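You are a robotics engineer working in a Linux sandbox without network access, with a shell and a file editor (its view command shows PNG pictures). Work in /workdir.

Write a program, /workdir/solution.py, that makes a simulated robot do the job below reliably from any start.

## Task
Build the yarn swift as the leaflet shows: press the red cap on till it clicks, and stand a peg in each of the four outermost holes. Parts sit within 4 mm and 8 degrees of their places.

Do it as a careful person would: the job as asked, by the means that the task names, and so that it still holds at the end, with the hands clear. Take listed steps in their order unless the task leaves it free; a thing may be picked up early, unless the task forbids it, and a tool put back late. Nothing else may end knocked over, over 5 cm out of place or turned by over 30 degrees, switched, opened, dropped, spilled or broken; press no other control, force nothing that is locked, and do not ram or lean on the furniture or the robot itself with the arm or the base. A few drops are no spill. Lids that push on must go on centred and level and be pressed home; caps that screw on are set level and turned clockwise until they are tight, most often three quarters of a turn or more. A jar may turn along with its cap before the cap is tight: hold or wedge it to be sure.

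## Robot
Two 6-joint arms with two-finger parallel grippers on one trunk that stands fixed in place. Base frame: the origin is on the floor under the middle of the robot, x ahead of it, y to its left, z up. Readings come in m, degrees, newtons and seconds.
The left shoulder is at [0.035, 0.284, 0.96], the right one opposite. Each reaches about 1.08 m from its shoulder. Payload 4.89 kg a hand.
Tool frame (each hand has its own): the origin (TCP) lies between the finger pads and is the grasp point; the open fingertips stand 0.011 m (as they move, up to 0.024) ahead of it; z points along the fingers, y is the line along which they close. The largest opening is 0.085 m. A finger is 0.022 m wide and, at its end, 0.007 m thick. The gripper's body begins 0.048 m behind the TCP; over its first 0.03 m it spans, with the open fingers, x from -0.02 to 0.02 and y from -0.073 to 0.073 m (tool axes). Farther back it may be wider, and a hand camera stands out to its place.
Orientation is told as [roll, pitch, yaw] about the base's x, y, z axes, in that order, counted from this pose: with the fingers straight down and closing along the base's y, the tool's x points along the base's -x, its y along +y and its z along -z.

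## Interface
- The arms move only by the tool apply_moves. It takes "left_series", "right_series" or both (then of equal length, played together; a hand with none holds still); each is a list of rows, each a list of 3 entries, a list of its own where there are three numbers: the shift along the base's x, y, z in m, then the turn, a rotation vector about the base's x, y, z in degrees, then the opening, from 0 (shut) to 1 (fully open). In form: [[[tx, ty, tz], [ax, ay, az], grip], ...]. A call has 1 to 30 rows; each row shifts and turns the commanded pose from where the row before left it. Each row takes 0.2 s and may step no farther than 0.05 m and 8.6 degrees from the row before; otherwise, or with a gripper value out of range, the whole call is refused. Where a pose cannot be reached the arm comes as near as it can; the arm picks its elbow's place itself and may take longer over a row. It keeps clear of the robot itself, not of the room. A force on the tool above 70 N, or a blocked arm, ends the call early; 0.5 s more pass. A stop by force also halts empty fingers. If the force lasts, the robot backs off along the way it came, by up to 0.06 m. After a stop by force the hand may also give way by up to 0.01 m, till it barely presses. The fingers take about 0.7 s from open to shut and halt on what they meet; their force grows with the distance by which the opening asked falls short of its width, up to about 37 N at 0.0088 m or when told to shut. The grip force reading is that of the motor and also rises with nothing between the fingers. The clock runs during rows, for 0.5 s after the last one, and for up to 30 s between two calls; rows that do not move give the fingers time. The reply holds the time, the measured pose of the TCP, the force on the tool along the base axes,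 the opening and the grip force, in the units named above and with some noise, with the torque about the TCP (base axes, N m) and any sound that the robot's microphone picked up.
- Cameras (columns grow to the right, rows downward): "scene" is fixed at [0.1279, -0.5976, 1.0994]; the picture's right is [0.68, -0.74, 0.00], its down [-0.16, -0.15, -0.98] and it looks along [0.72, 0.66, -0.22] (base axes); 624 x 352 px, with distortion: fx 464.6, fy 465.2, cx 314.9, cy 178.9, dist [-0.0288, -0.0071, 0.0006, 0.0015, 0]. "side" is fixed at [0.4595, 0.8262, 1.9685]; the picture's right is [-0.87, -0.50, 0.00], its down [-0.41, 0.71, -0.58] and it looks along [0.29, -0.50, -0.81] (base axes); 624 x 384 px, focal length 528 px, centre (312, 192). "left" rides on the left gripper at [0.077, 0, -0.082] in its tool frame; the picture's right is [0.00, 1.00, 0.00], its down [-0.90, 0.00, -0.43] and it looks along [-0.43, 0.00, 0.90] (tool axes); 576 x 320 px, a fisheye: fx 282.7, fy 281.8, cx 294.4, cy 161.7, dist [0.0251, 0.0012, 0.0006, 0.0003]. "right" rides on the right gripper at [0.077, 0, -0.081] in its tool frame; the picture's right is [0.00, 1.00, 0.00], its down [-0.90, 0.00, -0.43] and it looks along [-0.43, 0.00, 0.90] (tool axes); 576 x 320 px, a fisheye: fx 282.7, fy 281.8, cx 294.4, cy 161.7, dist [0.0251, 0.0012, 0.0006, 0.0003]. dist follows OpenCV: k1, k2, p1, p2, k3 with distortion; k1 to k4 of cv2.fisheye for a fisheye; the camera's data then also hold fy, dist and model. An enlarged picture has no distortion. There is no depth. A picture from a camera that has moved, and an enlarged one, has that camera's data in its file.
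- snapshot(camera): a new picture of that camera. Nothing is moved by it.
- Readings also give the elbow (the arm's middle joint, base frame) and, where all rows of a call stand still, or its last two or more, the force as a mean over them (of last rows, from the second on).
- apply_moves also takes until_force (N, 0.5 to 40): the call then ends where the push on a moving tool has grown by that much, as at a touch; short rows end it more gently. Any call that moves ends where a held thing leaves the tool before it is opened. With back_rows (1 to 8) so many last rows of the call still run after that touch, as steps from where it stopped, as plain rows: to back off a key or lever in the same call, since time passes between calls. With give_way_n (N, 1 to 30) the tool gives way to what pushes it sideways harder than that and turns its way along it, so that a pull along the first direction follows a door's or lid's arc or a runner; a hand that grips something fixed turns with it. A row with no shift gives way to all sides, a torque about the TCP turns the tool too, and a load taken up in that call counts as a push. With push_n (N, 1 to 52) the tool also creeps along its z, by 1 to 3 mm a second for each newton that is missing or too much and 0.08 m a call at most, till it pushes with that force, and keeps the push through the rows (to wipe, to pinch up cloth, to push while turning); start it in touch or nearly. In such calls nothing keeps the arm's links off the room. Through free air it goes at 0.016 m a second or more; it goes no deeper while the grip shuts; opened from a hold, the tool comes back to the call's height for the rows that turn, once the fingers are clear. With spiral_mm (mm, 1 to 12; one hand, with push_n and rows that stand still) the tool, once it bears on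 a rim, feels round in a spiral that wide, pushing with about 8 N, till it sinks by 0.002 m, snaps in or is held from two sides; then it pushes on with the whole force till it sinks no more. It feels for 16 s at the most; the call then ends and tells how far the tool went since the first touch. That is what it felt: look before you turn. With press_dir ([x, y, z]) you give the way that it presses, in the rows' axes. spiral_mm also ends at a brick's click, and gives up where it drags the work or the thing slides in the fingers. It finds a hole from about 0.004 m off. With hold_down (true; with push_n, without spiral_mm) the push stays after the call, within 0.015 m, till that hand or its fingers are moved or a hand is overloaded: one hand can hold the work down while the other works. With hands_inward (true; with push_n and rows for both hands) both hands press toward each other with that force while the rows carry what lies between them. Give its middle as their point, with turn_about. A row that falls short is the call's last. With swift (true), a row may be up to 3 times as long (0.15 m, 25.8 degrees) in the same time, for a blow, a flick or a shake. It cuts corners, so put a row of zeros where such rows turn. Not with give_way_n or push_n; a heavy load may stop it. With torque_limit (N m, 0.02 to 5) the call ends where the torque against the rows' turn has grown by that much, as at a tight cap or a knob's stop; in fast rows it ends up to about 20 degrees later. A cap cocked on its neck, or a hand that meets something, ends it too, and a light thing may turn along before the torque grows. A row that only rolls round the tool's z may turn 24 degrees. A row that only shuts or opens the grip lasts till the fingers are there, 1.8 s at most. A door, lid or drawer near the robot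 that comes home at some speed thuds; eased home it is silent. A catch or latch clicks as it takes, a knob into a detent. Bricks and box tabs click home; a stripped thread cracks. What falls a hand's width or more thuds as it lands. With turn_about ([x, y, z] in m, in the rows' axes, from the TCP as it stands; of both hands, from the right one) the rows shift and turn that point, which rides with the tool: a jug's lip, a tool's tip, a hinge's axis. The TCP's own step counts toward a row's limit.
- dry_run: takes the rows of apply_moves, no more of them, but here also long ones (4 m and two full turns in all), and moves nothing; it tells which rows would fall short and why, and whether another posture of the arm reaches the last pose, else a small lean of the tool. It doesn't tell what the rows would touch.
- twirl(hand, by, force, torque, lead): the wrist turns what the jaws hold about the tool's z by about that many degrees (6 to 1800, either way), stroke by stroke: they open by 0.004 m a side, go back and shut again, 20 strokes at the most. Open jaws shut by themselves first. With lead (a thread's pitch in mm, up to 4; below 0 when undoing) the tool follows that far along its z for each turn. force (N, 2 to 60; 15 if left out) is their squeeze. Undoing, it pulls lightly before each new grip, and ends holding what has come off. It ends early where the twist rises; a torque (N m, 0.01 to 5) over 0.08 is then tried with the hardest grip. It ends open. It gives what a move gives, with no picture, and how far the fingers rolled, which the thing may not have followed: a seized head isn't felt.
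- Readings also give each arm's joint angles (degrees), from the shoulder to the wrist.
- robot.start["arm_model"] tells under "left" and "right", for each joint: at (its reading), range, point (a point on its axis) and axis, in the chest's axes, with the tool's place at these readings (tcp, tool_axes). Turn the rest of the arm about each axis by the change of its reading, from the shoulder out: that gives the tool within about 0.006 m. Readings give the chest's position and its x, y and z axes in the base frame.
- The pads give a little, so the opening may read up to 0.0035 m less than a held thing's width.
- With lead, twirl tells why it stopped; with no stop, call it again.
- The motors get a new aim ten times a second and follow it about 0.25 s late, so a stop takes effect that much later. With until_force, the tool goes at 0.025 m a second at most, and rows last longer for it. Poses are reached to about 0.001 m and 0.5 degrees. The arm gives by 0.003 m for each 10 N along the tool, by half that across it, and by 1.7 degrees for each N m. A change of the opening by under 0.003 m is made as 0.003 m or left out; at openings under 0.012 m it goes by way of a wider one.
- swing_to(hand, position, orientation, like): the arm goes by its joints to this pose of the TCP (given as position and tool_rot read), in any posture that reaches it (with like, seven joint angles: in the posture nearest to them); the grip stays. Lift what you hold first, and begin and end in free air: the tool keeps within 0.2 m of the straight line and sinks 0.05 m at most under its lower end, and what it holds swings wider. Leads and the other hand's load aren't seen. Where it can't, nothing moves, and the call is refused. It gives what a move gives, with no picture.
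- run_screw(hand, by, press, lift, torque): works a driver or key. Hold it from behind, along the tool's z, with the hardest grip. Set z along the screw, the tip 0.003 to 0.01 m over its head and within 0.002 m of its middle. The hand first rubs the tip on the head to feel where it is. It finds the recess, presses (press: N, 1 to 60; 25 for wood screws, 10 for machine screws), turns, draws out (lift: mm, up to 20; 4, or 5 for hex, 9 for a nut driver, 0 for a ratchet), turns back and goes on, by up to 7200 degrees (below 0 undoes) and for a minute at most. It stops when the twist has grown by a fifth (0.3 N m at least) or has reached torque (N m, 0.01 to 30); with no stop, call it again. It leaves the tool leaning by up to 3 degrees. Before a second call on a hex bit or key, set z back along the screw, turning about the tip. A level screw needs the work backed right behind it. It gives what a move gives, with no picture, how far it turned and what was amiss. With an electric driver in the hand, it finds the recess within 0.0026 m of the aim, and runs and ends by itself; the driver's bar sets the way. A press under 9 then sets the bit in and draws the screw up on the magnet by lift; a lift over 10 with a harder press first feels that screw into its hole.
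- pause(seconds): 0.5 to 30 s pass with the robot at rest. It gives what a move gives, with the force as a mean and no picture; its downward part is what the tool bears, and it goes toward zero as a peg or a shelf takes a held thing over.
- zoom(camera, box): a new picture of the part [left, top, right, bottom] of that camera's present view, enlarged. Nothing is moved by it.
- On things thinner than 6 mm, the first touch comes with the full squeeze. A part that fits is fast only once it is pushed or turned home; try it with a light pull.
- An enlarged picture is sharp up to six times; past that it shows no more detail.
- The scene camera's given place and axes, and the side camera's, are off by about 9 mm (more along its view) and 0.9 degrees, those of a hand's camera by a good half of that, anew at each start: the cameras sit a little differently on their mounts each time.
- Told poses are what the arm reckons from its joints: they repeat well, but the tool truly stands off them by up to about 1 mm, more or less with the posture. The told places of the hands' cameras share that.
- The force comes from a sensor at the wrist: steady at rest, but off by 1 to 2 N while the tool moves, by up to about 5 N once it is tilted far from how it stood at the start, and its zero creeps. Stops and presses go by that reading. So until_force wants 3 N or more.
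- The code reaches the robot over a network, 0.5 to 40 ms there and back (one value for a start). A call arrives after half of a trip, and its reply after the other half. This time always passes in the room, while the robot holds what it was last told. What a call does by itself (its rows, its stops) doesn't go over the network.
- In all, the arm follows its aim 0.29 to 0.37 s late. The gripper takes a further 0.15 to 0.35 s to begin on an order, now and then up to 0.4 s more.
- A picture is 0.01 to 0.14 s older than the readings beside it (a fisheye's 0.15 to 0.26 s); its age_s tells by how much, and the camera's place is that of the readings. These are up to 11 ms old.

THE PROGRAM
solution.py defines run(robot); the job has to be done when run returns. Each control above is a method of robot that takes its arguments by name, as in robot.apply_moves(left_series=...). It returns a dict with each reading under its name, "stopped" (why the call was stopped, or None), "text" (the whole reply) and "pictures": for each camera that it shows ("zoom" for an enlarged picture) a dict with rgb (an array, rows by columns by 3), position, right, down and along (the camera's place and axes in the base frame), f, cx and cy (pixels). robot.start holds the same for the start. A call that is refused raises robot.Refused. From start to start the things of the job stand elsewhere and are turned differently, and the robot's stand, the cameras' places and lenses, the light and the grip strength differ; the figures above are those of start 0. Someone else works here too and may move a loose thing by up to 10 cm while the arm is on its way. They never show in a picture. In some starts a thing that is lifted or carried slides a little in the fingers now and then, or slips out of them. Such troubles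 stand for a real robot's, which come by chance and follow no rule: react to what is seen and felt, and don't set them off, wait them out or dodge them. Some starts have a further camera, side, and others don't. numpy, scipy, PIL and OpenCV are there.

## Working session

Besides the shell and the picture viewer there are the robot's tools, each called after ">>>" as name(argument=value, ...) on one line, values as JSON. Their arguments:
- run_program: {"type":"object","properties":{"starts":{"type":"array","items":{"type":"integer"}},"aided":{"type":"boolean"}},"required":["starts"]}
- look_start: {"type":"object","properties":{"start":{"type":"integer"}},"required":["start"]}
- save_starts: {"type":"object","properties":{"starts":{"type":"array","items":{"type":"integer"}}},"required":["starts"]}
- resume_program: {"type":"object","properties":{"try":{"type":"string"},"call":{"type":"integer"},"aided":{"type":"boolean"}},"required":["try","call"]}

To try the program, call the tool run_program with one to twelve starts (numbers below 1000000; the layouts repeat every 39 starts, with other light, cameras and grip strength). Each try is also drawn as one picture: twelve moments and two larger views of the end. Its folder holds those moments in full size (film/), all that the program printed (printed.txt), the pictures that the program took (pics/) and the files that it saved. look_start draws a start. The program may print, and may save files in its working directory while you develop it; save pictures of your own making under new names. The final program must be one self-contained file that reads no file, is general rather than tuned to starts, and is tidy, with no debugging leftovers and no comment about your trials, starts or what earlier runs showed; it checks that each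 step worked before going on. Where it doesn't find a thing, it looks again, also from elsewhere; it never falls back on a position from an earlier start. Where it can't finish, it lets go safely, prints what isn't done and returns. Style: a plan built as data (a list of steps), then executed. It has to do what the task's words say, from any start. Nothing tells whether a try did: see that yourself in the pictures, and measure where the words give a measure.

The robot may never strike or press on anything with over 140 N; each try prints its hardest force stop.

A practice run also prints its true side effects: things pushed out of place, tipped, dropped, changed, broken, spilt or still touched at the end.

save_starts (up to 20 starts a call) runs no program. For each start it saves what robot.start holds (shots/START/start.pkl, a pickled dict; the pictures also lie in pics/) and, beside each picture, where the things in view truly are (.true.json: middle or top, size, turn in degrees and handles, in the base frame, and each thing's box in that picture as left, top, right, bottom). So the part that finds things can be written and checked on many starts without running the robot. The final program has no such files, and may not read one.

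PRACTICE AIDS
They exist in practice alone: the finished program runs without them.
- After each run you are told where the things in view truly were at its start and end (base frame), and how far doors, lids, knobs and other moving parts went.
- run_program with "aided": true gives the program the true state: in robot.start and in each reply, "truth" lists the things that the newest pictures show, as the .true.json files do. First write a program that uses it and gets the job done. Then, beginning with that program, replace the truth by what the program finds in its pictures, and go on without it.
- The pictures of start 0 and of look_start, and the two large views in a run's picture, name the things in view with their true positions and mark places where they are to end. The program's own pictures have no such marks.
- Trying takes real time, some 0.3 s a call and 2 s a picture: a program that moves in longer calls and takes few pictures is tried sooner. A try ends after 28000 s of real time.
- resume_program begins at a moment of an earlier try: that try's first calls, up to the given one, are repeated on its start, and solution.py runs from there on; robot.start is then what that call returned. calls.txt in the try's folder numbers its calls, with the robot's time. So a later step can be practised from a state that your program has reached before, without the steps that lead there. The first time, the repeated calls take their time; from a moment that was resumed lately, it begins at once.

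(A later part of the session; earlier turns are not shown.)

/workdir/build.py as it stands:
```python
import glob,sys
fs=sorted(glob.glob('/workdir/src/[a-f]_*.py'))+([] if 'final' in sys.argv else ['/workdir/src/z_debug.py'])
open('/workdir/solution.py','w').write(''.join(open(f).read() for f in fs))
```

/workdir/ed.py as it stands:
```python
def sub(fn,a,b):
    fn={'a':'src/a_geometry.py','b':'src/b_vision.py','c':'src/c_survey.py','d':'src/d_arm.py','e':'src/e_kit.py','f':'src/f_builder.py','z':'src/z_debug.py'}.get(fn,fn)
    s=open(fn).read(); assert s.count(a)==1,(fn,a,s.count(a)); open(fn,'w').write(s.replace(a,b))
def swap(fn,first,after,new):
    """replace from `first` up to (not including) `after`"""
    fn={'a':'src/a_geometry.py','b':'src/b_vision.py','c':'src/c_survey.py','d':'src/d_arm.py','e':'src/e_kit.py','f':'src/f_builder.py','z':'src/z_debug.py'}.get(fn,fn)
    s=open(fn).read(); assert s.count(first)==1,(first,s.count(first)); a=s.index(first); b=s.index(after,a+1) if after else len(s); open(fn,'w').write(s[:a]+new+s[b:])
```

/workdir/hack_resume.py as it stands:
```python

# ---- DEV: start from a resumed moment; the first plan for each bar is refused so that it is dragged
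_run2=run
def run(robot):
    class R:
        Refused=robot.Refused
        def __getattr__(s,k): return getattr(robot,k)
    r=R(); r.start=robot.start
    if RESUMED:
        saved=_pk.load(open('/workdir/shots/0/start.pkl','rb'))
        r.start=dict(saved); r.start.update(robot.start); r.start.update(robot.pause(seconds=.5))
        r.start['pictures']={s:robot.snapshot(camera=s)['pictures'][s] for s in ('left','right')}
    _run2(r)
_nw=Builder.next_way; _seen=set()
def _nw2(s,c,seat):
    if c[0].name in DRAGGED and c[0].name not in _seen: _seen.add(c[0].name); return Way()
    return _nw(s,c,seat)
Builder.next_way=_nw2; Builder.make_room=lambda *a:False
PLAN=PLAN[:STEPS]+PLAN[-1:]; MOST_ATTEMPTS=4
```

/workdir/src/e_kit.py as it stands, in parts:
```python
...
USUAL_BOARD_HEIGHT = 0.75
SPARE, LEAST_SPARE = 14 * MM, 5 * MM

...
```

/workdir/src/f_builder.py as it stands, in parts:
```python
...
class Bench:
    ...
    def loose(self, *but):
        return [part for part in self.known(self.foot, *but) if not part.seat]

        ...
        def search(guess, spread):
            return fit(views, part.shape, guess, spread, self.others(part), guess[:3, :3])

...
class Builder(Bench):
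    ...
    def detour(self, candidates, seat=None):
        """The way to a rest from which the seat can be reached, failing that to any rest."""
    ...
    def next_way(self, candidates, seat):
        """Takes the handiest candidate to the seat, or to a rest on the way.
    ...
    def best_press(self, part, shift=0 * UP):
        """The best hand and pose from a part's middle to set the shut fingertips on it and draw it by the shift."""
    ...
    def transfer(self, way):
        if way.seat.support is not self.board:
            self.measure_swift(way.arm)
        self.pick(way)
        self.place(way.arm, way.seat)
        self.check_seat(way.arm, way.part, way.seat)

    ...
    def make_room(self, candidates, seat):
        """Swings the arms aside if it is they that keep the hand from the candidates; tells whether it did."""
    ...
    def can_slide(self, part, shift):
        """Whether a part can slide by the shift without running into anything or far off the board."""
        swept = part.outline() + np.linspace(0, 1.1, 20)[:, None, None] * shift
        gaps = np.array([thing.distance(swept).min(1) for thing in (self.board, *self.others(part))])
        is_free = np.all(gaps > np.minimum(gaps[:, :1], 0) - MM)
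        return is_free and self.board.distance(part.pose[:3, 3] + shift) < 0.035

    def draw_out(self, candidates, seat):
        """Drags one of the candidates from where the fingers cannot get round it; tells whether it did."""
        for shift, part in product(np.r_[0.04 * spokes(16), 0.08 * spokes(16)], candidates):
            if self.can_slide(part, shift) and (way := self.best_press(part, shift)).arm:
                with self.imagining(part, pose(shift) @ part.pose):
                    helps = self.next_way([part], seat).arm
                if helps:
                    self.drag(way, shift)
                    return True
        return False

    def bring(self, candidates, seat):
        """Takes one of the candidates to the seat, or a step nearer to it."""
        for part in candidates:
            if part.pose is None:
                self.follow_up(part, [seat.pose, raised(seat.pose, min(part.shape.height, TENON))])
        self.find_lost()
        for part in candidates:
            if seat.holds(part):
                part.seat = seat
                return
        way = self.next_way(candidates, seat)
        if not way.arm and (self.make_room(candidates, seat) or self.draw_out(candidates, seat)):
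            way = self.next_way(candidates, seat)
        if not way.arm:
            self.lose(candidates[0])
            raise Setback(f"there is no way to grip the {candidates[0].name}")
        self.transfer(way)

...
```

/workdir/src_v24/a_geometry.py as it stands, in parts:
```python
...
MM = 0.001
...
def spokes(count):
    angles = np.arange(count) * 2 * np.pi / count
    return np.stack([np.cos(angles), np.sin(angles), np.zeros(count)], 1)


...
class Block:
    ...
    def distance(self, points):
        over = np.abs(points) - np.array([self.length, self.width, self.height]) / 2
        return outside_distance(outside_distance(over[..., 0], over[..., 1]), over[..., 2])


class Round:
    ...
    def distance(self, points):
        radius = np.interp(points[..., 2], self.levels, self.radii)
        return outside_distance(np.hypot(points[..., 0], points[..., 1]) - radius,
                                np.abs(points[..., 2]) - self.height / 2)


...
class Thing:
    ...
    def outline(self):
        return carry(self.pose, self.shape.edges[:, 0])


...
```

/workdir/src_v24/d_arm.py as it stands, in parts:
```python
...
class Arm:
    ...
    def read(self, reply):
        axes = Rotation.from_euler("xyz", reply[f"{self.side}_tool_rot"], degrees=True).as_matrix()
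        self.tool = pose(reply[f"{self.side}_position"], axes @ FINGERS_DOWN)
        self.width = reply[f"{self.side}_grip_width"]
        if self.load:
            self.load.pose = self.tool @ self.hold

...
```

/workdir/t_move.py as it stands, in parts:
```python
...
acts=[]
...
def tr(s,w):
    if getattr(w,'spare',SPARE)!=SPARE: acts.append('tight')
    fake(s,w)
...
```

```bash
cd /workdir && cat > /tmp/p2.py <<'EOF'
from ed import *
sub('e','14 * MM, 5 * MM','14 * MM, 6 * MM')
sub('f','''        """Drags one of the candidates from where the fingers cannot get round it; tells whether it did."""
        for shift, part in product(np.r_[0.04 * spokes(16), 0.08 * spokes(16)], candidates):
            if self.can_slide(part, shift) and (way := self.best_press(part, shift)).arm:
''','''        """Drags a small candidate from where the fingers cannot get round it; tells whether it did."""
        for shift, part in product(np.r_[0.04 * spokes(16), 0.08 * spokes(16)], candidates):
            if not part.is_bar and self.can_slide(part, shift) and (way := self.best_press(part, shift)).arm:
''')
sub('f','''    def bring(self, candidates, seat):''','''    def neighbours(self, candidates):
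        return [other for other in self.loose(*candidates)
                if any(other.distance(part.outline()).min() < 0.03 for part in candidates)]

    def open_less(self, candidates, _seat):
        """Has the fingers open only just enough for the candidates and their neighbours."""
        for part in candidates + self.neighbours(candidates):
            part.spare = LEAST_SPARE
        return True

    def clear_beside(self, candidates, _seat):
        """Puts a neighbour of the candidates down elsewhere; tells whether it did."""
        way = self.detour(self.neighbours(candidates))
        if way.arm:
            self.transfer(way)
        return bool(way.arm)

    def bring(self, candidates, seat):''')
sub('f','''        if not way.arm and (self.make_room(candidates, seat) or self.draw_out(candidates, seat)):
            way = self.next_way(candidates, seat)
''','''        for remedy in (self.make_room, self.draw_out, self.open_less, self.clear_beside):
            if not way.arm and remedy(candidates, seat):
                way = self.next_way(candidates, seat)
''')
sub('t_move.py',"if getattr(w,'spare',SPARE)!=SPARE: acts.append('tight')","if w.part.spare!=SPARE: acts.append('tight')\n    if w.part.name!=name: acts.append('other '+w.part.name)")
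EOF
PYTHONPATH=. python3 /tmp/p2.py; python3 build.py; (time python3 t_move.py 1 100 "cross foot" "lower arm" "upper arm" > tmp/mv1.txt) 2>&1 | grep real & (python3 t_move.py 2 100 "cross foot" "lower arm" "upper arm" > tmp/mv2.txt); wait; cat tmp/mv1.txt tmp/mv2.txt
```

```text
real	0m55.439s
9 lower arm tilt 0 ok 1 ['tight'] xy [887.38 377.5 ] yaw 0 gap 19.5 fixture 2s
2 lower arm tilt 0 ok 1 ['tight'] xy [774.9  427.84] yaw 0 gap 19.2 fixture 2s
12 lower arm tilt 0 ok 1 ['tight'] xy [892.07 276.17] yaw 0 gap 20.8 fixture 2s
17 lower arm tilt 0 FAIL 0 [] xy [799.57 388.92] yaw 0 gap 8.1 fixture 5s
14 lower arm tilt 0 FAIL 0 [] xy [893.43 387.75] yaw 0 gap 9.3 fixture 5s
19 cross foot tilt 0 ok 1 ['tight', 'other lower arm', 'tight'] xy [826.25 257.62] yaw 0 gap 18.4 fixture 18s
19 cross foot tilt 0 FAIL 0 [] xy [944.62 271.03] yaw 0 gap 5.0 fixture 10s
19 lower arm tilt 0 ok 1 ['tight', 'other upper arm', 'tight'] xy [848.44 330.87] yaw 0 gap 16.1 fixture 3s
Counter({('ok', ()): 92, ('ok', ('tight',)): 3, ('FAIL', ()): 3, ('ok', ('other', 'tight')): 2})
4 cross foot tilt 0 ok 1 ['tight', 'other lower arm', 'tight'] xy [824.09 307.4 ] yaw 0 gap 18.6 fixture 15s
5 lower arm tilt 0 ok 1 ['tight'] xy [880.76 377.86] yaw 0 gap 19.1 fixture 2s
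9 lower arm tilt 0 ok 1 ['tight'] xy [879.18 378.59] yaw 0 gap 18.4 fixture 2s
11 lower arm tilt 0 FAIL 0 [] xy [883.09 386.43] yaw 0 gap 10.6 fixture 5s
10 lower arm tilt 0 FAIL 0 [] xy [896.05 383.1 ] yaw 0 gap 13.9 fixture 5s
4 cross foot tilt 0 ok 1 ['tight', 'other lower arm', 'tight'] xy [951.5  316.92] yaw 0 gap 9.1 fixture 10s
2 lower arm tilt 0 ok 1 ['tight', 'other upper arm', 'tight'] xy [895.6  437.51] yaw 0 gap 9.5 fixture 5s
19 cross foot tilt 0 FAIL 0 [] xy [890.43 270.26] yaw 0 gap 5.7 fixture 10s
Counter({('ok', ()): 92, ('ok', ('other', 'tight')): 3, ('FAIL', ()): 3, ('ok', ('tight',)): 2})
```

```bash
cd /workdir && cat runs/021_start121/printed.txt | head -20; grep -n "FIND\|SURVEY\|!!\|TRANSFER\|RECOVER" runs/021_start121/debug.txt | head -30 | cut -c1-200; python3 build.py; echo "RESUMED=1; STEPS=7; DRAGGED=[]" >> solution.py; cat hack_resume.py >> solution.py
```

```text
slot the cross foot into the spindle foot: the cross foot is not where it was
slot the cross foot into the spindle foot: there is no way to grip the cross foot
slot the cross foot into the spindle foot: there is no way to grip the cross foot
slot the cross foot into the spindle foot: there is no way to grip the cross foot
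slot the cross foot into the spindle foot: there is no way to grip the cross foot
slot the cross foot into the spindle foot: there is no way to grip the cross foot
slot the cross foot into the spindle foot: there is no way to grip the cross foot
slot the cross foot into the spindle foot: there is no way to grip the cross foot
Not done: slot the cross foot into the spindle foot; slide the hub on; lay the first arm on, notch up; slot the second arm into it; slide the collar on; set the cap on; press the cap till it clicks; bring the arms near the feet; stand peg 1; stand peg 2; stand peg 3; stand peg 4; leave the arms over the feet; look over the finished swift; take the hands away
1:[   0.0 #0] SURVEY 
4:[  19.5 #14] FIND spindle foot
7:[  32.6 #19] FIND cross foot
10:[  41.7 #23] FIND lower arm
16:[  57.7 #31] FIND peg 1
19:[  70.2 #36] FIND peg 2
22:[  77.5 #40] FIND peg 3
25:[  84.6 #44] FIND peg 4
28:[  91.3 #48] FIND hub
35:[  98.2 #52] FIND collar
42:[ 114.1 #57] FIND cap
54:[ 127.2 #62] TRANSFER cross foot left cost 5.1 pick [825.34 285.17 782.64] y0 l15 seat [885.57  45.07 763.18] real 209
62:[ 158.2 #74]   !! confirm the cross foot is not where it was
63:[ 158.2 #74]   !! pick the cross foot is not where it was
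64:[ 158.2 #74]   !! transfer the cross foot is not where it was
65:[ 158.2 #74] RECOVER False
69:[ 168.0 #79] FIND cross foot
70:[ 168.0 #79] SURVEY 
76:[ 198.0 #98] RECOVER False
80:[ 212.9 #103] FIND cross foot
81:[ 212.9 #103] SURVEY 
86:[ 241.0 #121] RECOVER True
109:[ 275.6 #141] FIND cross foot
110:[ 275.6 #141] SURVEY 
115:[ 303.5 #159] RECOVER False
119:[ 320.8 #164] FIND cross foot
120:[ 320.8 #164] SURVEY 
125:[ 348.7 #182] RECOVER False
129:[ 363.2 #187] FIND cross foot
130:[ 363.2 #187] SURVEY 
```

>>> resume_program(try="021_start121", call=74, aided=true)

```text
start 121: the program ran to its end; ended at 548 s after 183 calls; force stops 0; side effects: none; picture: runs/025_start121/film.png
truly, at the start (base frame, m): cross foot middle [0.875, 0.285, 0.763], turned 0.0 degrees; swift hub middle [0.824, -0.288, 0.764], turned -7.0 degrees; brass collar middle [0.717, 0.026, 0.757], turned -111.0 degrees; swift arm middle [0.9, 0.363, 0.768], turned 0.0 degrees; swift arm middle [0.9, 0.427, 0.768], turned 0.0 degrees; yarn peg middle [0.875, -0.18, 0.803], turned -90.0 degrees; yarn peg middle [0.875, -0.23, 0.803], turned -90.0 degrees; yarn peg middle [0.875, -0.28, 0.803], turned -90.0 degrees; yarn peg middle [0.875, -0.33, 0.803], turned -90.0 degrees; spindle cap middle [0.997, -0.095, 0.76], turned -156.0 degrees
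truly, at the end (base frame, m): cross foot middle [0.884, 0.045, 0.763], turned 45.0 degrees; swift hub middle [0.884, 0.045, 0.792], turned 17.0 degrees; brass collar middle [0.717, 0.026, 0.757], turned -111.0 degrees; swift arm middle [0.884, 0.045, 0.816], turned -45.0 degrees; swift arm middle [0.885, 0.045, 0.816], turned 45.0 degrees; yarn peg middle [0.875, -0.18, 0.803], turned -90.0 degrees; yarn peg middle [0.875, -0.23, 0.803], turned -90.0 degrees; yarn peg middle [0.875, -0.28, 0.803], turned -90.0 degrees; yarn peg middle [0.875, -0.33, 0.803], turned -90.0 degrees; spindle cap middle [0.997, -0.095, 0.76], turned -156.0 degrees
lay the first arm on, notch up: the lower arm left the fingers
The yarn swift is built.
```

```bash
cd /workdir && grep -n "TRANSFER cross" -A32 runs/025_start121/debug.txt | head -60 | cut -c1-230
```

```text
56:[ 284.0 #61] TRANSFER cross foot left cost 5.7 pick [876.02 306.03 786.78] y-0 l10 seat [886.    45.27 762.76] real 256
57-[ 284.0 #61] MEASURE_SWIFT left
58-[ 309.1 #66]    fit29 SPINDLE_FOOT [64, 66] sup 0.90 [885.93  45.29 762.9 ] yaw -44.9 tilt 0.0 d [-0.06 -0.03  0.14] [-0.   -0.    0.11] | spindle foot err [ 0.93  0.29 -0.1 ] yaw -45.0 tilt 0 0.9s
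59-[ 309.1 #66] PICK 
60-[ 311.6 #67]    move left 1 {} [787.9 -36.9 917.1] F [0.9, -0.6, -0.2] T [0.08, 0.14, 0.05] w 0.0504 []
61-[ 314.6 #68] CONFIRM cross foot
62-[ 314.6 #69]    fit30 CROSS_FOOT [69] sup 0.96 [925.27 305.12 763.14] yaw -0.3 tilt 0.0 d [-0.01 -0.6   0.45] [0.   0.06 0.08] | cross foot err [0.27 0.12 0.14] yaw 0.0 tilt 0 0.2s
63-[ 317.8 #70]    move left 11 {'until_force': 6} [876.1 305.3 787.3] F [0.2, -0.2, 0.0] T [0.02, 0.05, 0.02] w 0.0504 []
64-[ 319.6 #71]    move left 1 {} [876.  305.5 787.4] F [-0.8, -0.6, 0.3] T [0.07, -0.1, 0.01] w 0.0439 []
65-[ 321.2 #72] PLACE 
66-[ 325.9 #74]    fit31 CROSS_FOOT [74] sup 0.89 [886.29  45.49 883.57] yaw 44.8 tilt 0.2 d [ 0.43 -0.41 -0.07] [-0.03 -0.08 -0.01] | cross foot err [ 0.29 -0.51  0.57] yaw 45.0 tilt 0 0.3s
67-[ 325.9 #74]    fit32 CROSS_FOOT [74] sup 0.89 [886.27  45.51 883.57] yaw 44.8 tilt 0.2 d [ 0.44 -0.39 -0.07] [-0.23 -0.08  0.03] | cross foot err [ 0.27 -0.49  0.57] yaw 45.0 tilt 0 0.3s
68-[ 325.9 #74]    fit33 SPINDLE_FOOT [74] sup 0.90 [885.44  44.68 762.75] yaw -44.9 tilt 0.0 d [ 0.08 -0.78 -0.15] [ 0.    0.   -0.01] | spindle foot err [ 0.44 -0.32 -0.25] yaw -45.0 tilt 0 0.3s
69-[ 328.2 #75]    move left 4 {'until_force': 5} [851.1  10.1 896.9] F [0.2, -0.1, -1.3] T [-0.07, 0.1, 0.02] w 0.0439 []
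70-[ 328.2 #75] THREAD [850.68  10.46 786.94] y45 l10
71-[ 334.9 #76]    move left 30 {'until_force': 5} [851.   10.8 809.8] F [0.4, -0.2, -1.4] T [-0.06, 0.16, 0.03] w 0.0439 []
72-[ 337.4 #77]    move left 15 {'until_force': 5} [851.2  10.6 800.3] F [0.1, -0.1, 0.7] T [-0.02, 0.1, 0.04] w 0.0439 ['stopped in row 10 (left hand): TOUCH']
73-[ 339.1 #78]    move left 9 {'until_force': 8} [851.1  10.5 800.2] F [0.6, -0.4, 0.7] T [0.03, 0.07, 0.02] w 0.0439 ['stopped in row 5 (left hand): TOUCH']
74-[ 343.3 #79]    move left 1 {'push_n': 8, 'spiral_mm': 2, 'press_dir': [0, 0, -1]} [850.   10.6 787.2] F [0.7, -0.9, 0.9] T [0.12, -0.01, 0.03] w 0.0439 ['the left tool went since the first touch: [-0.001, 0.0002, -0.0127]', 's
75-[ 343.3 #79]   -> thread True
76-[ 344.5 #80]    move left 1 {} [850.   10.6 787.2] F [0.4, -0.4, 0.3] T [0.03, 0.07, 0.02] w 0.0504 []
77-[ 347.4 #82] CHECK_SEAT [885.44  44.68 762.75] yaw 45.1 tilt 0.0
78-[ 347.4 #82] CONFIRM cross foot
79-[ 347.4 #83]    fit34 CROSS_FOOT [83] sup 0.95 [884.42  45.32 763.11] yaw 45.0 tilt 0.2 d [0.08 0.73 0.02] [ 0.01 -0.04 -0.02] | cross foot err [0.42 0.32 0.11] yaw 45.0 tilt 0 0.2s
80-[ 347.4 #83] TRANSFER hub right cost 2.3 pick [ 818.26 -287.81  777.74] y0 l20 seat [885.44  44.68 791.75] real 313
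81-[ 347.4 #83] MEASURE_SWIFT right
82-[ 359.9 #88]    fit35 SPINDLE_FOOT [86, 88] sup 0.90 [883.24  45.64 763.18] yaw -44.7 tilt 0.0 d [-2.24 -0.87  0.43] [0.01 0.02 0.2 ] | spindle foot err [-0.76  0.64  0.18] yaw -45.0 tilt 0 0.9s
83-[ 359.9 #88] PICK 
84-[ 362.2 #89]    move right 1 {} [736.7  99.4 888.6] F [0.5, 0.1, -1.0] T [-0.02, 0.06, -0.16] w 0.0619 []
85-[ 365.7 #90] CONFIRM hub
86-[ 365.7 #91]    fit36 HUB [91] sup 0.97 [ 823.67 -288.1   764.31] yaw 0.0 tilt 0.1 d [ 0.75 -0.42 -0.43] [-0.55 -0.11 -0.  ] | swift hub err [-0.33 -0.1   0.31] yaw -7.0 tilt 0 0.2s
87-[ 369.0 #92]    move right 12 {'until_force': 6} [ 819.3 -287.4  778.6] F [-0.2, 0.6, -0.1] T [-0.07, 0.02, -0.07] w 0.0624 []
88-[ 371.0 #93]    move right 1 {} [ 819.3 -287.4  778.6] F [-0.1, 0.2, -0.2] T [-0.02, 0.04, -0.07] w 0.0475 []
```

```bash
cd /workdir && cat > /tmp/st.py <<'EOF'
import re,glob,numpy as np,collections
S=collections.defaultdict(list)
for f in sorted(glob.glob('runs/0[12]*/debug.txt')):
    if int(f[5:8])<15: continue
    ctx=''
    L=open(f).read().split('\n')
    for i,l in enumerate(L):
        m=re.search(r'\] ([A-Z_]+) ',l+' ')
        if m: ctx=m.group(1)
        m=re.search(r'fit\d+ (\w+) \[([\d, ]+)\] sup ([\d.]+)',l)
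        if m and ('FOOT' in m.group(1) or 'ARM' in m.group(1)):
            n=len(m.group(2).split(','));s=float(m.group(3))
            S[ctx,m.group(1)[-3:],n].append((s,f,i))
for k,v in sorted(S.items()):
    a=np.array([x[0] for x in v]); print(k,len(a),np.histogram(a,[0,.5,.55,.6,.65,.7,.75,.8,.85,.9,1.01])[0])
for k in S:
    if k[0] in('CONFIRM','FOLLOW_UP') and k[2]==2:
        for s,f,i in S[k]:
            if .6<s<.8: print(f[5:-10],k[0],open(f).read().split('\n')[i][16:210])
EOF
python3 /tmp/st.py | cut -c1-220 | head -90
```

```text
('CONFIRM', 'ARM', 1) 346 [  5   0   0   1   0   0   3   2   2 333]
('CONFIRM', 'ARM', 2) 13 [6 1 1 0 0 1 0 1 1 2]
('CONFIRM', 'OOT', 1) 167 [  5   0   0   2   1   1   1   2  26 129]
('CONFIRM', 'OOT', 2) 23 [10  5  5  0  2  0  0  0  1  0]
('F', 'ARM', 1) 3 [0 0 0 0 0 0 0 0 1 2]
('FOLLOW_UP', 'ARM', 2) 655 [360   0   1   2   2   7  14  34  68 167]
('FOLLOW_UP', 'OOT', 2) 541 [338   1   0  16   6  16  17  35  76  36]
('MEASURE_SWIFT', 'ARM', 1) 2 [0 0 0 0 0 0 0 0 0 2]
('MEASURE_SWIFT', 'ARM', 2) 1006 [ 10   0   0   0   0   1  15  53 193 734]
('MEASURE_SWIFT', 'OOT', 1) 1 [0 1 0 0 0 0 0 0 0 0]
('MEASURE_SWIFT', 'OOT', 2) 822 [  2   0   1   6   4  23 104 245 335 102]
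('PLACE', 'ARM', 1) 492 [  2   0   1   1   0   0   2  10  46 430]
('PLACE', 'OOT', 1) 585 [101  12  13  21  43  37  49  54  95 160]
016_start40 FOLLOW_UP fit1 CROSS_FOOT [21, 23] sup 0.73 [772.08 223.99 761.18] yaw -13.5 tilt 0.1 d [-2.59  2.44 -0.17] [-0.07 -0.01  0.47] | cross foot err [ 0.08 -0.01 -1.82] yaw 166.0 tilt 0 2.1s
016_start41 FOLLOW_UP fit1 CROSS_FOOT [20, 22] sup 0.73 [829.95 297.63 764.38] yaw 27.0 tilt 0.1 d [2.47 0.61 0.12] [-0.04  0.04  1.03] | cross foot err [-0.05 -0.37  1.38] yaw 27.0 tilt 0 4.0s
016_start46 FOLLOW_UP fit1 CROSS_FOOT [21, 23] sup 0.78 [718.34 276.85 761.39] yaw 11.4 tilt 0.7 d [-13.65   1.24  -0.75] [ 0.06 -0.68  1.36] | cross foot err [ 0.34  0.85 -0.61] yaw -169.0 tilt 1 5.0s
016_start48 FOLLOW_UP fit1 CROSS_FOOT [21, 23] sup 0.69 [796.38 212.96 764.77] yaw 10.1 tilt 0.3 d [-1.43  1.23 -0.25] [0.28 0.07 0.11] | cross foot err [0.38 1.96 1.77] yaw -169.0 tilt 0 4.6s
016_start55 FOLLOW_UP fit1 CROSS_FOOT [16, 18] sup 0.77 [928.96 245.34 763.17] yaw -1.4 tilt 0.0 d [ 1.95  0.41 -0.83] [ 0.05 -0.01  0.57] | cross foot err [-0.04  0.34  0.17] yaw 178.0 tilt 0 1.8s
016_start56 FOLLOW_UP fit1 CROSS_FOOT [22, 24] sup 0.71 [659.8   -3.26 763.11] yaw 80.0 tilt 0.2 d [0.71 0.3  0.25] [-0.14 -0.07 -1.96] | cross foot err [-0.2  -0.26  0.11] yaw -100.0 tilt 0 5.1s
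017_start47 FOLLOW_UP fit1 CROSS_FOOT [21, 23] sup 0.70 [756.29 207.95 762.34] yaw 4.5 tilt 0.6 d [0.49 1.91 0.07] [ 0.17 -0.59 -1.53] | cross foot err [0.29 0.95 0.34] yaw -176.0 tilt 1 0.9s
017_start52 FOLLOW_UP fit1 CROSS_FOOT [21, 23] sup 0.66 [801.91 159.98 762.64] yaw -9.2 tilt 0.7 d [-2.4   1.59  0.01] [ 0.19 -0.65  0.77] | cross foot err [-0.09 -1.02  0.64] yaw -9.0 tilt 1 1.1s
018_start80 FOLLOW_UP fit38 CROSS_FOOT [97, 99] sup 0.75 [851.92 171.63 782.45] yaw 40.2 tilt 9.1 d [ 1.12  5.51 -1.91] [-0.19  0.1  -1.82] | cross foot err [-0.08  0.63  0.45] yaw 40.0 tilt 9 1.0s
018_start84 FOLLOW_UP fit1 CROSS_FOOT [21, 23] sup 0.74 [737.45 229.66 761.89] yaw -16.6 tilt 0.6 d [-4.2   1.43 -1.06] [ 0.1  -0.59  1.44] | cross foot err [ 0.45 -0.34 -0.11] yaw -17.0 tilt 1 0.9s
018_start88 FOLLOW_UP fit3 CROSS_FOOT [21, 23] sup 0.69 [868.18 233.28 763.16] yaw -17.2 tilt 0.4 d [-2.18 -1.51 -1.09] [-0.14  0.04  0.07] | cross foot err [-2.82  0.28  0.16] yaw 162.0 tilt 0 1.4s
018_start90 FOLLOW_UP fit0 SPINDLE_FOOT [16, 18] sup 0.76 [833.46 -55.44 760.12] yaw -44.9 tilt 0.3 d [ 1.95  5.71 -3.88] [0.06 0.27 1.08] | spindle foot err [-1.54 -0.44 -2.88] yaw -45.0 tilt 0 3.7s
019_start84 FOLLOW_UP fit1 CROSS_FOOT [21, 23] sup 0.79 [737.23 229.67 761.53] yaw -16.5 tilt 0.6 d [-1.56  2.3  -1.19] [ 0.07 -0.59  1.47] | cross foot err [ 0.23 -0.33 -0.47] yaw -17.0 tilt 1 1.7s
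019_start84 FOLLOW_UP fit2 CROSS_FOOT [21, 23] sup 0.76 [736.95 229.72 762.75] yaw -16.6 tilt 0.7 d [-0.29 -0.03 -1.32] [ 0.18 -0.05 -0.03] | cross foot err [-0.05 -0.28  0.75] yaw -17.0 tilt 1 1.0s
019_start86 FOLLOW_UP fit1 CROSS_FOOT [21, 23] sup 0.70 [756.43 206.23 762.43] yaw 4.2 tilt 0.6 d [ 0.76  3.16 -0.42] [ 0.18 -0.54 -1.83] | cross foot err [ 0.43 -0.77  0.43] yaw -176.0 tilt 1 3.1s
019_start91 FOLLOW_UP fit1 CROSS_FOOT [21, 23] sup 0.69 [802.17 161.39 761.11] yaw -8.8 tilt 0.4 d [ 1.09  0.58 -2.56] [ 0.2  -0.37  1.17] | cross foot err [ 0.17  0.39 -0.89] yaw -9.0 tilt 1 1.0s
019_start91 FOLLOW_UP fit2 CROSS_FOOT [21, 23] sup 0.64 [801.61 161.51 762.73] yaw -8.9 tilt 0.6 d [-0.58  0.03 -1.84] [-0.04 -0.25 -0.09] | cross foot err [-0.39  0.51  0.73] yaw -9.0 tilt 1 0.7s
019_start93 FOLLOW_UP fit34 CROSS_FOOT [96, 98] sup 0.74 [767.37 221.13 763.44] yaw -3.8 tilt 0.2 d [-0.74  3.11  0.06] [ 0.21 -0.02 -1.85] | cross foot err [0.37 2.13 0.44] yaw 176.0 tilt 0 0.9s
019_start94 FOLLOW_UP fit1 CROSS_FOOT [17, 19] sup 0.74 [929.   245.   763.92] yaw -1.4 tilt 0.2 d [ 2.    0.07 -0.08] [ 0.13 -0.12  0.62] | cross foot err [0.   0.   0.92] yaw 178.0 tilt 0 0.8s
019_start94 FOLLOW_UP fit2 SPINDLE_FOOT [21, 23] sup 0.78 [885.09  95.18 763.32] yaw -44.9 tilt 0.1 d [-0.14  4.43 -0.68] [0.05 0.05 1.09] | spindle foot err [0.09 0.18 0.32] yaw -45.0 tilt 0 2.9s
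019_start94 FOLLOW_UP fit35 CROSS_FOOT [97, 99] sup 0.63 [824.57 260.18 761.39] yaw 1.8 tilt 0.4 d [-0.42  0.19 -1.93] [ 0.39  0.11 -0.22] | cross foot err [ 0.57  0.18 -1.61] yaw -178.0 tilt 180 2.1s
019_start94 FOLLOW_UP  fit42 CROSS_FOOT [127, 129] sup 0.64 [824.67 260.13 761.19] yaw 1.8 tilt 0.4 d [-0.33  0.14 -2.13] [ 0.38  0.11 -0.23] | cross foot err [ 0.67  0.13 -1.81] yaw -178.0 tilt 180 1.2s
019_start94 FOLLOW_UP  fit45 CROSS_FOOT [127, 129] sup 0.63 [824.23 260.27 762.63] yaw 1.8 tilt 0.4 d [-0.43  0.15 -1.08] [-0.01 -0.2   0.02] | cross foot err [ 0.23  0.27 -0.37] yaw -178.0 tilt 180 1.0s
019_start94 FOLLOW_UP  fit52 CROSS_FOOT [166, 168] sup 0.61 [863.77 295.36 761.35] yaw -0.1 tilt 0.3 d [ 2.69  2.46 -1.97] [0.34 0.06 1.86] | cross foot err [-0.23  0.36 -1.65] yaw 180.0 tilt 180 0.9s
019_start94 FOLLOW_UP  fit86 CROSS_FOOT [254, 256] sup 0.62 [863.85 295.41 761.12] yaw -0.1 tilt 0.3 d [ 2.77  2.5  -2.2 ] [0.34 0.02 1.87] | cross foot err [-0.15  0.41 -1.88] yaw 180.0 tilt 180 1.0s
019_start94 FOLLOW_UP  fit92 CROSS_FOOT [284, 286] sup 0.62 [863.71 295.73 761.38] yaw -0.1 tilt 0.4 d [ 2.61  2.82 -1.94] [0.36 0.06 1.86] | cross foot err [-0.29  0.73 -1.62] yaw 180.0 tilt 180 3.3s
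019_start94 FOLLOW_UP  fit111 CROSS_FOOT [319, 321] sup 0.62 [863.82 295.47 761.23] yaw -0.1 tilt 0.4 d [ 2.74  2.57 -2.09] [0.38 0.05 1.86] | cross foot err [-0.18  0.47 -1.77] yaw 180.0 tilt 180 0.7s
019_start94 FOLLOW_UP  fit118 CROSS_FOOT [349, 351] sup 0.62 [863.81 295.41 761.3 ] yaw -0.1 tilt 0.4 d [ 2.72  2.51 -2.02] [0.37 0.04 1.87] | cross foot err [-0.19  0.41 -1.7 ] yaw 180.0 tilt 180 2.2s
019_start94 FOLLOW_UP  fit135 CROSS_FOOT [384, 386] sup 0.61 [863.83 295.57 761.22] yaw -0.1 tilt 0.4 d [ 2.74  2.67 -2.1 ] [0.36 0.08 1.85] | cross foot err [-0.17  0.57 -1.78] yaw 180.0 tilt 180 1.0s
019_start94 FOLLOW_UP  fit141 CROSS_FOOT [414, 416] sup 0.62 [863.78 295.64 761.3 ] yaw -0.1 tilt 0.4 d [ 2.69  2.73 -2.02] [0.35 0.04 1.88] | cross foot err [-0.22  0.64 -1.7 ] yaw 180.0 tilt 180 1.2s
019_start94 FOLLOW_UP  fit171 CROSS_FOOT [472, 474] sup 0.62 [863.72 295.35 761.23] yaw -0.1 tilt 0.3 d [ 2.63  2.45 -2.09] [0.34 0.06 1.88] | cross foot err [-0.28  0.35 -1.77] yaw 180.0 tilt 180 0.9s
019_start94 FOLLOW_UP  fit177 CROSS_FOOT [502, 504] sup 0.61 [863.83 295.39 761.52] yaw -0.1 tilt 0.4 d [ 2.74  2.49 -1.8 ] [0.36 0.03 1.87] | cross foot err [-0.17  0.39 -1.48] yaw 180.0 tilt 180 1.1s
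019_start94 FOLLOW_UP  fit195 CROSS_FOOT [537, 539] sup 0.62 [863.87 295.41 761.47] yaw -0.1 tilt 0.4 d [ 2.78  2.51 -1.85] [0.35 0.04 1.85] | cross foot err [-0.13  0.41 -1.53] yaw 180.0 tilt 180 1.5s
019_start94 FOLLOW_UP  fit201 CROSS_FOOT [567, 569] sup 0.62 [863.78 295.75 761.29] yaw -0.1 tilt 0.4 d [ 2.69  2.85 -2.03] [0.38 0.05 1.85] | cross foot err [-0.22  0.75 -1.71] yaw 180.0 tilt 180 0.8s
019_start95 FOLLOW_UP fit1 CROSS_FOOT [22, 24] sup 0.70 [660.76  -2.77 762.62] yaw 80.4 tilt 0.2 d [-1.64 -0.99 -1.91] [-0.11 -0.21 -1.64] | cross foot err [ 0.76  0.23 -0.38] yaw -100.0 tilt 0 1.0s
019_start97 FOLLOW_UP fit1 CROSS_FOOT [21, 23] sup 0.79 [874.59 235.94 762.35] yaw 0.2 tilt 0.3 d [ 1.69  2.88 -0.37] [ 0.27  0.13 -1.83] | cross foot err [-0.41  0.94 -0.65] yaw 0.0 tilt 0 0.9s
020_start157 FOLLOW_UP fit1 CROSS_FOOT [21, 23] sup 0.75 [770.56 224.24 764.01] yaw -13.8 tilt 0.3 d [-0.48  0.13  0.19] [0.27 0.03 0.23]  0.9s
020_start159 FOLLOW_UP fit1 CROSS_FOOT [21, 23] sup 0.77 [905.03 279.56 765.49] yaw 10.1 tilt 0.2 d [2.26 1.18 0.58] [ 0.15 -0.09  0.14]  1.3s
020_start163 FOLLOW_UP fit2 CROSS_FOOT [21, 23] sup 0.78 [718.09 276.55 764.82] yaw 11.3 tilt 0.9 d [-0.22 -0.05 -1.42] [ 0.14 -0.1   0.02]  0.7s
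020_start164 FOLLOW_UP fit1 CROSS_FOOT [21, 23] sup 0.71 [756.15 207.53 762.2 ] yaw 4.3 tilt 0.6 d [ 0.31  1.51 -1.03] [ 0.22 -0.54 -1.67]  0.8s
020_start166 FOLLOW_UP fit1 CROSS_FOOT [20, 22] sup 0.76 [871.33 233.59 764.45] yaw -17.3 tilt 0.2 d [1.08 0.98 0.28] [0.16 0.01 0.67]  1.2s
021_start118 FOLLOW_UP fit1 CROSS_FOOT [21, 23] sup 0.71 [771.13 223.44 762.53] yaw -13.7 tilt 0.1 d [ 0.26 -0.51  0.52] [0.08 0.06 0.28] | cross foot err [-0.87 -0.56 -0.47] yaw 166.0 tilt 0 1.3s
021_start124 FOLLOW_UP fit1 CROSS_FOOT [21, 23] sup 0.73 [717.92 275.92 762.97] yaw 11.2 tilt 0.6 d [-11.27  -0.13  -1.1 ] [-0.07 -0.62  1.21] | cross foot err [-0.08 -0.08  0.97] yaw -169.0 tilt 1 0.7s
021_start124 FOLLOW_UP fit2 CROSS_FOOT [21, 23] sup 0.73 [717.67 275.8  764.31] yaw 11.2 tilt 0.7 d [-0.28 -0.06 -1.19] [ 0.09 -0.11  0.01] | cross foot err [-0.33 -0.2   2.31] yaw -169.0 tilt 1 0.6s
022_start125 FOLLOW_UP fit1 CROSS_FOOT [21, 23] sup 0.74 [756.45 207.56 762.42] yaw 4.3 tilt 0.7 d [ 0.61  1.5  -0.65] [ 0.29 -0.59 -1.71] | cross foot err [0.45 0.56 0.42] yaw -176.0 tilt 1 1.7s
022_start127 FOLLOW_UP fit1 CROSS_FOOT [21, 23] sup 0.73 [871.22 232.75 761.77] yaw -17.5 tilt 0.1 d [ 0.31  3.   -0.2 ] [ 0.06 -0.04  0.49] | cross foot err [ 0.22 -0.25 -1.23] yaw 162.0 tilt 0 2.3s
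022_start129 FOLLOW_UP fit1 SPINDLE_FOOT [16, 18] sup 0.79 [834.18 -56.5  763.32] yaw -45.3 tilt 0.7 d [-0.25 -1.82 -1.09] [-0.65 -0.24 -0.13] | spindle foot err [-0.82 -1.5   0.32] yaw -45.0 tilt 0 0.8s
022_start129 FOLLOW_UP fit2 CROSS_FOOT [21, 23] sup 0.73 [825.   186.29 763.62] yaw 0.3 tilt 0.3 d [0.05 1.29 2.81] [ 0.29 -0.03 -1.74] | cross foot err [0.   1.29 0.62] yaw 0.0 tilt 0 2.0s
022_start129 FOLLOW_UP  fit59 CROSS_FOOT [139, 141] sup 0.79 [882.92 170.3  763.77] yaw -0.8 tilt 0.0 d [0.91 0.33 2.96] [ 0.02 -0.    1.19] | cross foot err [-0.08  1.3   0.77] yaw -1.0 tilt 0 2.3s
022_start130 FOLLOW_UP fit1 CROSS_FOOT [21, 23] sup 0.66 [802.1  161.02 761.84] yaw -9.2 tilt 0.6 d [ 1.08  0.21 -2.86] [ 0.21 -0.58  0.78] | cross foot err [ 0.1   0.02 -0.16] yaw -9.0 tilt 1 3.8s
022_start130 FOLLOW_UP fit2 CROSS_FOOT [21, 23] sup 0.64 [801.43 161.18 764.18] yaw -9.4 tilt 0.8 d [-0.7   0.04 -1.89] [ 0.03 -0.22 -0.14] | cross foot err [-0.57  0.18  2.18] yaw -9.0 tilt 1 4.2s
022_start136 FOLLOW_UP fit2 CROSS_FOOT [21, 23] sup 0.68 [875.82 233.74 763.03] yaw 0.1 tilt 0.3 d [-0.15  0.75  0.39] [ 0.27 -0.03 -1.89] | cross foot err [ 0.82 -1.26  0.03] yaw 0.0 tilt 0 2.0s
023_start41 FOLLOW_UP fit1 CROSS_FOOT [20, 22] sup 0.79 [829.23 298.19 763.65] yaw 27.2 tilt 0.1 d [ 2.06  1.43 -0.24] [0.04 0.07 1.17] | cross foot err [-0.77  0.19  0.65] yaw 27.0 tilt 0 0.9s
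024_start43 FOLLOW_UP fit40 CROSS_FOOT [97, 99] sup 0.79 [874.85 286.13 762.4 ] yaw 0.2 tilt 0.4 d [1.78 2.19 0.08] [0.38 0.07 2.19] | cross foot err [-0.15  1.13 -0.6 ] yaw 0.0 tilt 0 1.3s
024_start44 FOLLOW_UP  fit44 CROSS_FOOT [103, 105] sup 0.76 [778.36 228.11 762.58] yaw -0.1 tilt 0.2 d [-1.6   1.16  0.52] [ 0.21 -0.   -2.06] | cross foot err [ 0.36  0.11 -0.42] yaw 0.0 tilt 0 1.0s
016_start43 FOLLOW_UP fit2 LOWER_ARM [25, 27] sup 0.72 [899.81 427.83 766.82] yaw 0.3 tilt 0.1 d [-6.29 -2.95  8.68] [ 0.05  0.11 -1.71] | swift arm err [-0.19  0.83 -1.18] yaw 0.0 tilt 180 5.7s
016_start43 FOLLOW_UP  fit45 LOWER_ARM [138, 140] sup 0.69 [898.51 303.61 757.  ] yaw -8.4 tilt 0.4 d [ 1.21  1.84 -1.14] [-0.02  0.42  1.57] | swift arm err [-0.49  0.61 -1.  ] yaw -9.0 tilt 0 1.2s
016_start43 FOLLOW_UP  fit46 LOWER_ARM [138, 140] sup 0.64 [898.86 303.96 755.8 ] yaw -8.3 tilt 0.9 d [ 1.68  2.26 -6.96] [-0.01 -0.65  1.71] | swift arm err [-0.14  0.96 -2.2 ] yaw -9.0 tilt 0 1.1s
017_start43 FOLLOW_UP fit2 LOWER_ARM [25, 27] sup 0.75 [899.41 427.37 766.57] yaw 0.2 tilt 0.1 d [-6.46 -3.86  8.71] [0.01 0.06 2.18] | swift arm err [-0.59  0.37 -1.43] yaw 0.0 tilt 180 0.9s
017_start49 FOLLOW_UP fit2 LOWER_ARM [24, 26] sup 0.75 [850.34 426.98 768.06] yaw 0.0 tilt 0.0 d [-7.69 -0.76  9.47] [ 0.02  0.02 -1.97] | swift arm err [ 0.34 -0.02  0.06] yaw 0.0 tilt 180 1.8s
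017_start50 FOLLOW_UP fit2 LOWER_ARM [25, 27] sup 0.79 [849.56 428.62 765.8 ] yaw 0.4 tilt 0.2 d [-8.62 -5.09  9.72] [ 0.14 -0.1  -1.56] | swift arm err [-0.44  1.62 -2.2 ] yaw 0.0 tilt 180 1.8s
018_start79 FOLLOW_UP fit2 LOWER_ARM [25, 27] sup 0.74 [850.53 427.37 768.38] yaw -0.0 tilt 0.0 d [-7.48 -0.37  9.41] [ 0.02 -0.02 -2.05] | swift arm err [0.53 0.37 0.38] yaw 0.0 tilt 180 3.9s
018_start81 FOLLOW_UP fit2 LOWER_ARM [24, 26] sup 0.79 [899.86 427.44 768.7 ] yaw 0.1 tilt 0.2 d [-9.26 -3.24 10.16] [ 0.13  0.21 -1.89] | swift arm err [-0.14  0.44  0.7 ] yaw 0.0 tilt 180 4.2s
018_start82 FOLLOW_UP  fit52 UPPER_ARM [158, 160] sup 0.77 [882.35 225.02 758.09] yaw 16.9 tilt 0.2 d [ 3.5  -0.07 -0.37] [ 0.08 -0.18 -1.11] | swift arm err [0.35 0.02 0.09] yaw 17.0 tilt 180 3.7s
018_start83 FOLLOW_UP fit4 LOWER_ARM [25, 27] sup 0.77 [849.26 427.62 765.36] yaw 0.1 tilt 0.1 d [-2.85 -3.28  7.04] [ 0.1  -0.08 -1.9 ] | swift arm err [-0.74  0.62 -2.64] yaw 0.0 tilt 180 5.2s
018_start85 FOLLOW_UP  fit55 UPPER_ARM [155, 157] sup 0.76 [845.41 253.07 757.64] yaw 20.4 tilt 0.1 d [ 5.79 -0.11 -0.26] [ 0.07 -0.04 -1.62] | swift arm err [ 0.41  0.07 -0.36] yaw 20.0 tilt 180 1.5s
019_start79 FOLLOW_UP fit2 LOWER_ARM [25, 27] sup 0.75 [850.18 427.65 768.38] yaw 0.1 tilt 0.2 d [-7.94 -3.08  9.27] [ 0.15 -0.01 -1.9 ] | swift arm err [0.18 0.65 0.38] yaw 0.0 tilt 180 3.9s
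019_start97 FOLLOW_UP  fit201 UPPER_ARM [438, 440] sup 0.61 [883.62 148.86 794.46] yaw 27.8 tilt 12.0 d [ 5.17  0.3  -1.16] [-0.44 -1.51 -0.18] | swift arm err [-1.38  1.86 -0.54] yaw 28.0 tilt 162 0.9s
020_start165 FOLLOW_UP  fit55 UPPER_ARM [152, 154] sup 0.72 [874.87 428.67 769.68] yaw 0.5 tilt 0.3 d [13.78 -2.81 11.15] [ 0.15 -0.21 -1.48]  1.5s
021_start118 FOLLOW_UP fit2 LOWER_ARM [25, 27] sup 0.79 [849.72 426.62 766.33] yaw 0.0 tilt 0.2 d [-8.43 -4.09  9.32] [ 0.23  0.09 -1.96] | swift arm err [-0.28 -0.38 -1.67] yaw 0.0 tilt 180 2.3s
022_start128 FOLLOW_UP  fit52 LOWER_ARM [138, 140] sup 0.74 [846.47 267.02 760.55] yaw -12.2 tilt 0.1 d [3.12 1.83 0.7 ] [-0.04  0.12  1.81] | swift arm err [0.47 0.02 2.55] yaw -12.0 tilt 0 0.9s
022_start131 FOLLOW_UP  fit57 LOWER_ARM [141, 143] sup 0.76 [847.16 264.09 757.31] yaw -11.9 tilt 0.3 d [ 3.77  2.06 -0.02] [-0.3   0.01  2.11] | swift arm err [ 0.16  0.09 -0.69] yaw -12.0 tilt 0 1.0s
022_start131 FOLLOW_UP  fit77 UPPER_ARM [197, 199] sup 0.75 [847.08 169.65 798.92] yaw 21.2 tilt 22.8 d [ 5.16 -5.76 -7.71] [19.85 -4.83  0.06] | swift arm err [11.08 -7.35  1.92] yaw 19.0 tilt 160 1.7s
022_start131 FOLLOW_UP  fit78 UPPER_ARM [197, 199] sup 0.66 [832.28 173.87 805.44] yaw 20.8 tilt 23.5 d [-1.65 -0.1  15.44] [10.06  0.42 -2.55] | swift arm err [-3.72 -3.13  8.44] yaw 19.0 tilt 160 1.1s
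022_start131 FOLLOW_UP  fit79 UPPER_ARM [197, 199] sup 0.72 [848.13 169.07 798.19] yaw 21.6 tilt 23.7 d [ 0.9  -1.06 -0.22] [ 1.06 -0.02  0.43] | swift arm err [12.13 -7.93  1.19] yaw 19.0 tilt 160 0.6s
022_start131 FOLLOW_UP  fit93 UPPER_ARM [228, 230] sup 0.72 [852.44 172.45 797.63] yaw 20.7 tilt 22.9 d [11.3  -5.17 -7.24] [19.92 -4.67 -0.47] | swift arm err [16.44 -4.55  0.63] yaw 19.0 tilt 160 0.8s
022_start131 FOLLOW_UP  fit95 UPPER_ARM [228, 230] sup 0.70 [853.75 171.59 796.74] yaw 21.0 tilt 23.8 d [ 1.08 -1.42 -0.22] [ 1.1  -0.02  0.27] | swift arm err [17.75 -5.41 -0.26] yaw 19.0 tilt 160 1.2s
```

```bash
cd /workdir && cat show.py; grep -n "fit[0-3] \|FOLLOW_UP" runs/022_start130/debug.txt | head -8 | cut -c1-200
```

```text
exec(open('dev.py').read())
r=Run(sys.argv[1]); ims=[]
for i in sys.argv[2:]:
    if i.startswith('r'): ims+=[v.lens['rgb'] for v in r.fit(int(i[1:]))['views']]
    else: ims+=r.draw(int(i))
sheet(ims,'tmp/show.png',cols=min(3,len(ims)),s=0.8)
5:[  19.3 #14] FOLLOW_UP spindle foot [885.  -7. 764.] yaw -46.0 tilt 0.0
6:[  28.2 #18]    fit0 SPINDLE_FOOT [16, 18] sup 0.87 [884.29  -4.72 764.69] yaw -44.7 tilt 0.2 d [-2.13  1.08  0.69] [ 0.09 -0.14  1.31] | spindle foot err [-0.71  0.28  1.69] yaw -45.0 tilt 0 2.6s
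8:[  28.2 #18] FOLLOW_UP cross foot [801.   161.   764.69] yaw -10.0 tilt 0.0
9:[  41.9 #23]    fit1 CROSS_FOOT [21, 23] sup 0.66 [802.1  161.02 761.84] yaw -9.2 tilt 0.6 d [ 1.08  0.21 -2.86] [ 0.21 -0.58  0.78] | cross foot err [ 0.1   0.02 -0.16] yaw -9.0 tilt 1 3.8s
10:[  41.9 #23]    fit2 CROSS_FOOT [21, 23] sup 0.64 [801.43 161.18 764.18] yaw -9.4 tilt 0.8 d [-0.7   0.04 -1.89] [ 0.03 -0.22 -0.14] | cross foot err [-0.57  0.18  2.18] yaw -9.0 tilt 1 4.2s
12:[  41.9 #23] FOLLOW_UP lower arm [909.   380.   759.69] yaw 2.0 tilt 0.0
13:[  51.0 #27]    fit3 LOWER_ARM [25, 27] sup 0.88 [900.14 377.06 768.  ] yaw 0.0 tilt 0.1 d [-8.96 -2.63  8.3 ] [ 0.08 -0.07 -1.96] | swift arm err [ 0.14  0.06 -0.  ] yaw 0.0 tilt 180 3.4s
15:[  51.0 #27] FOLLOW_UP lower arm [903.   314.   759.69] yaw 2.0 tilt 0.0
```

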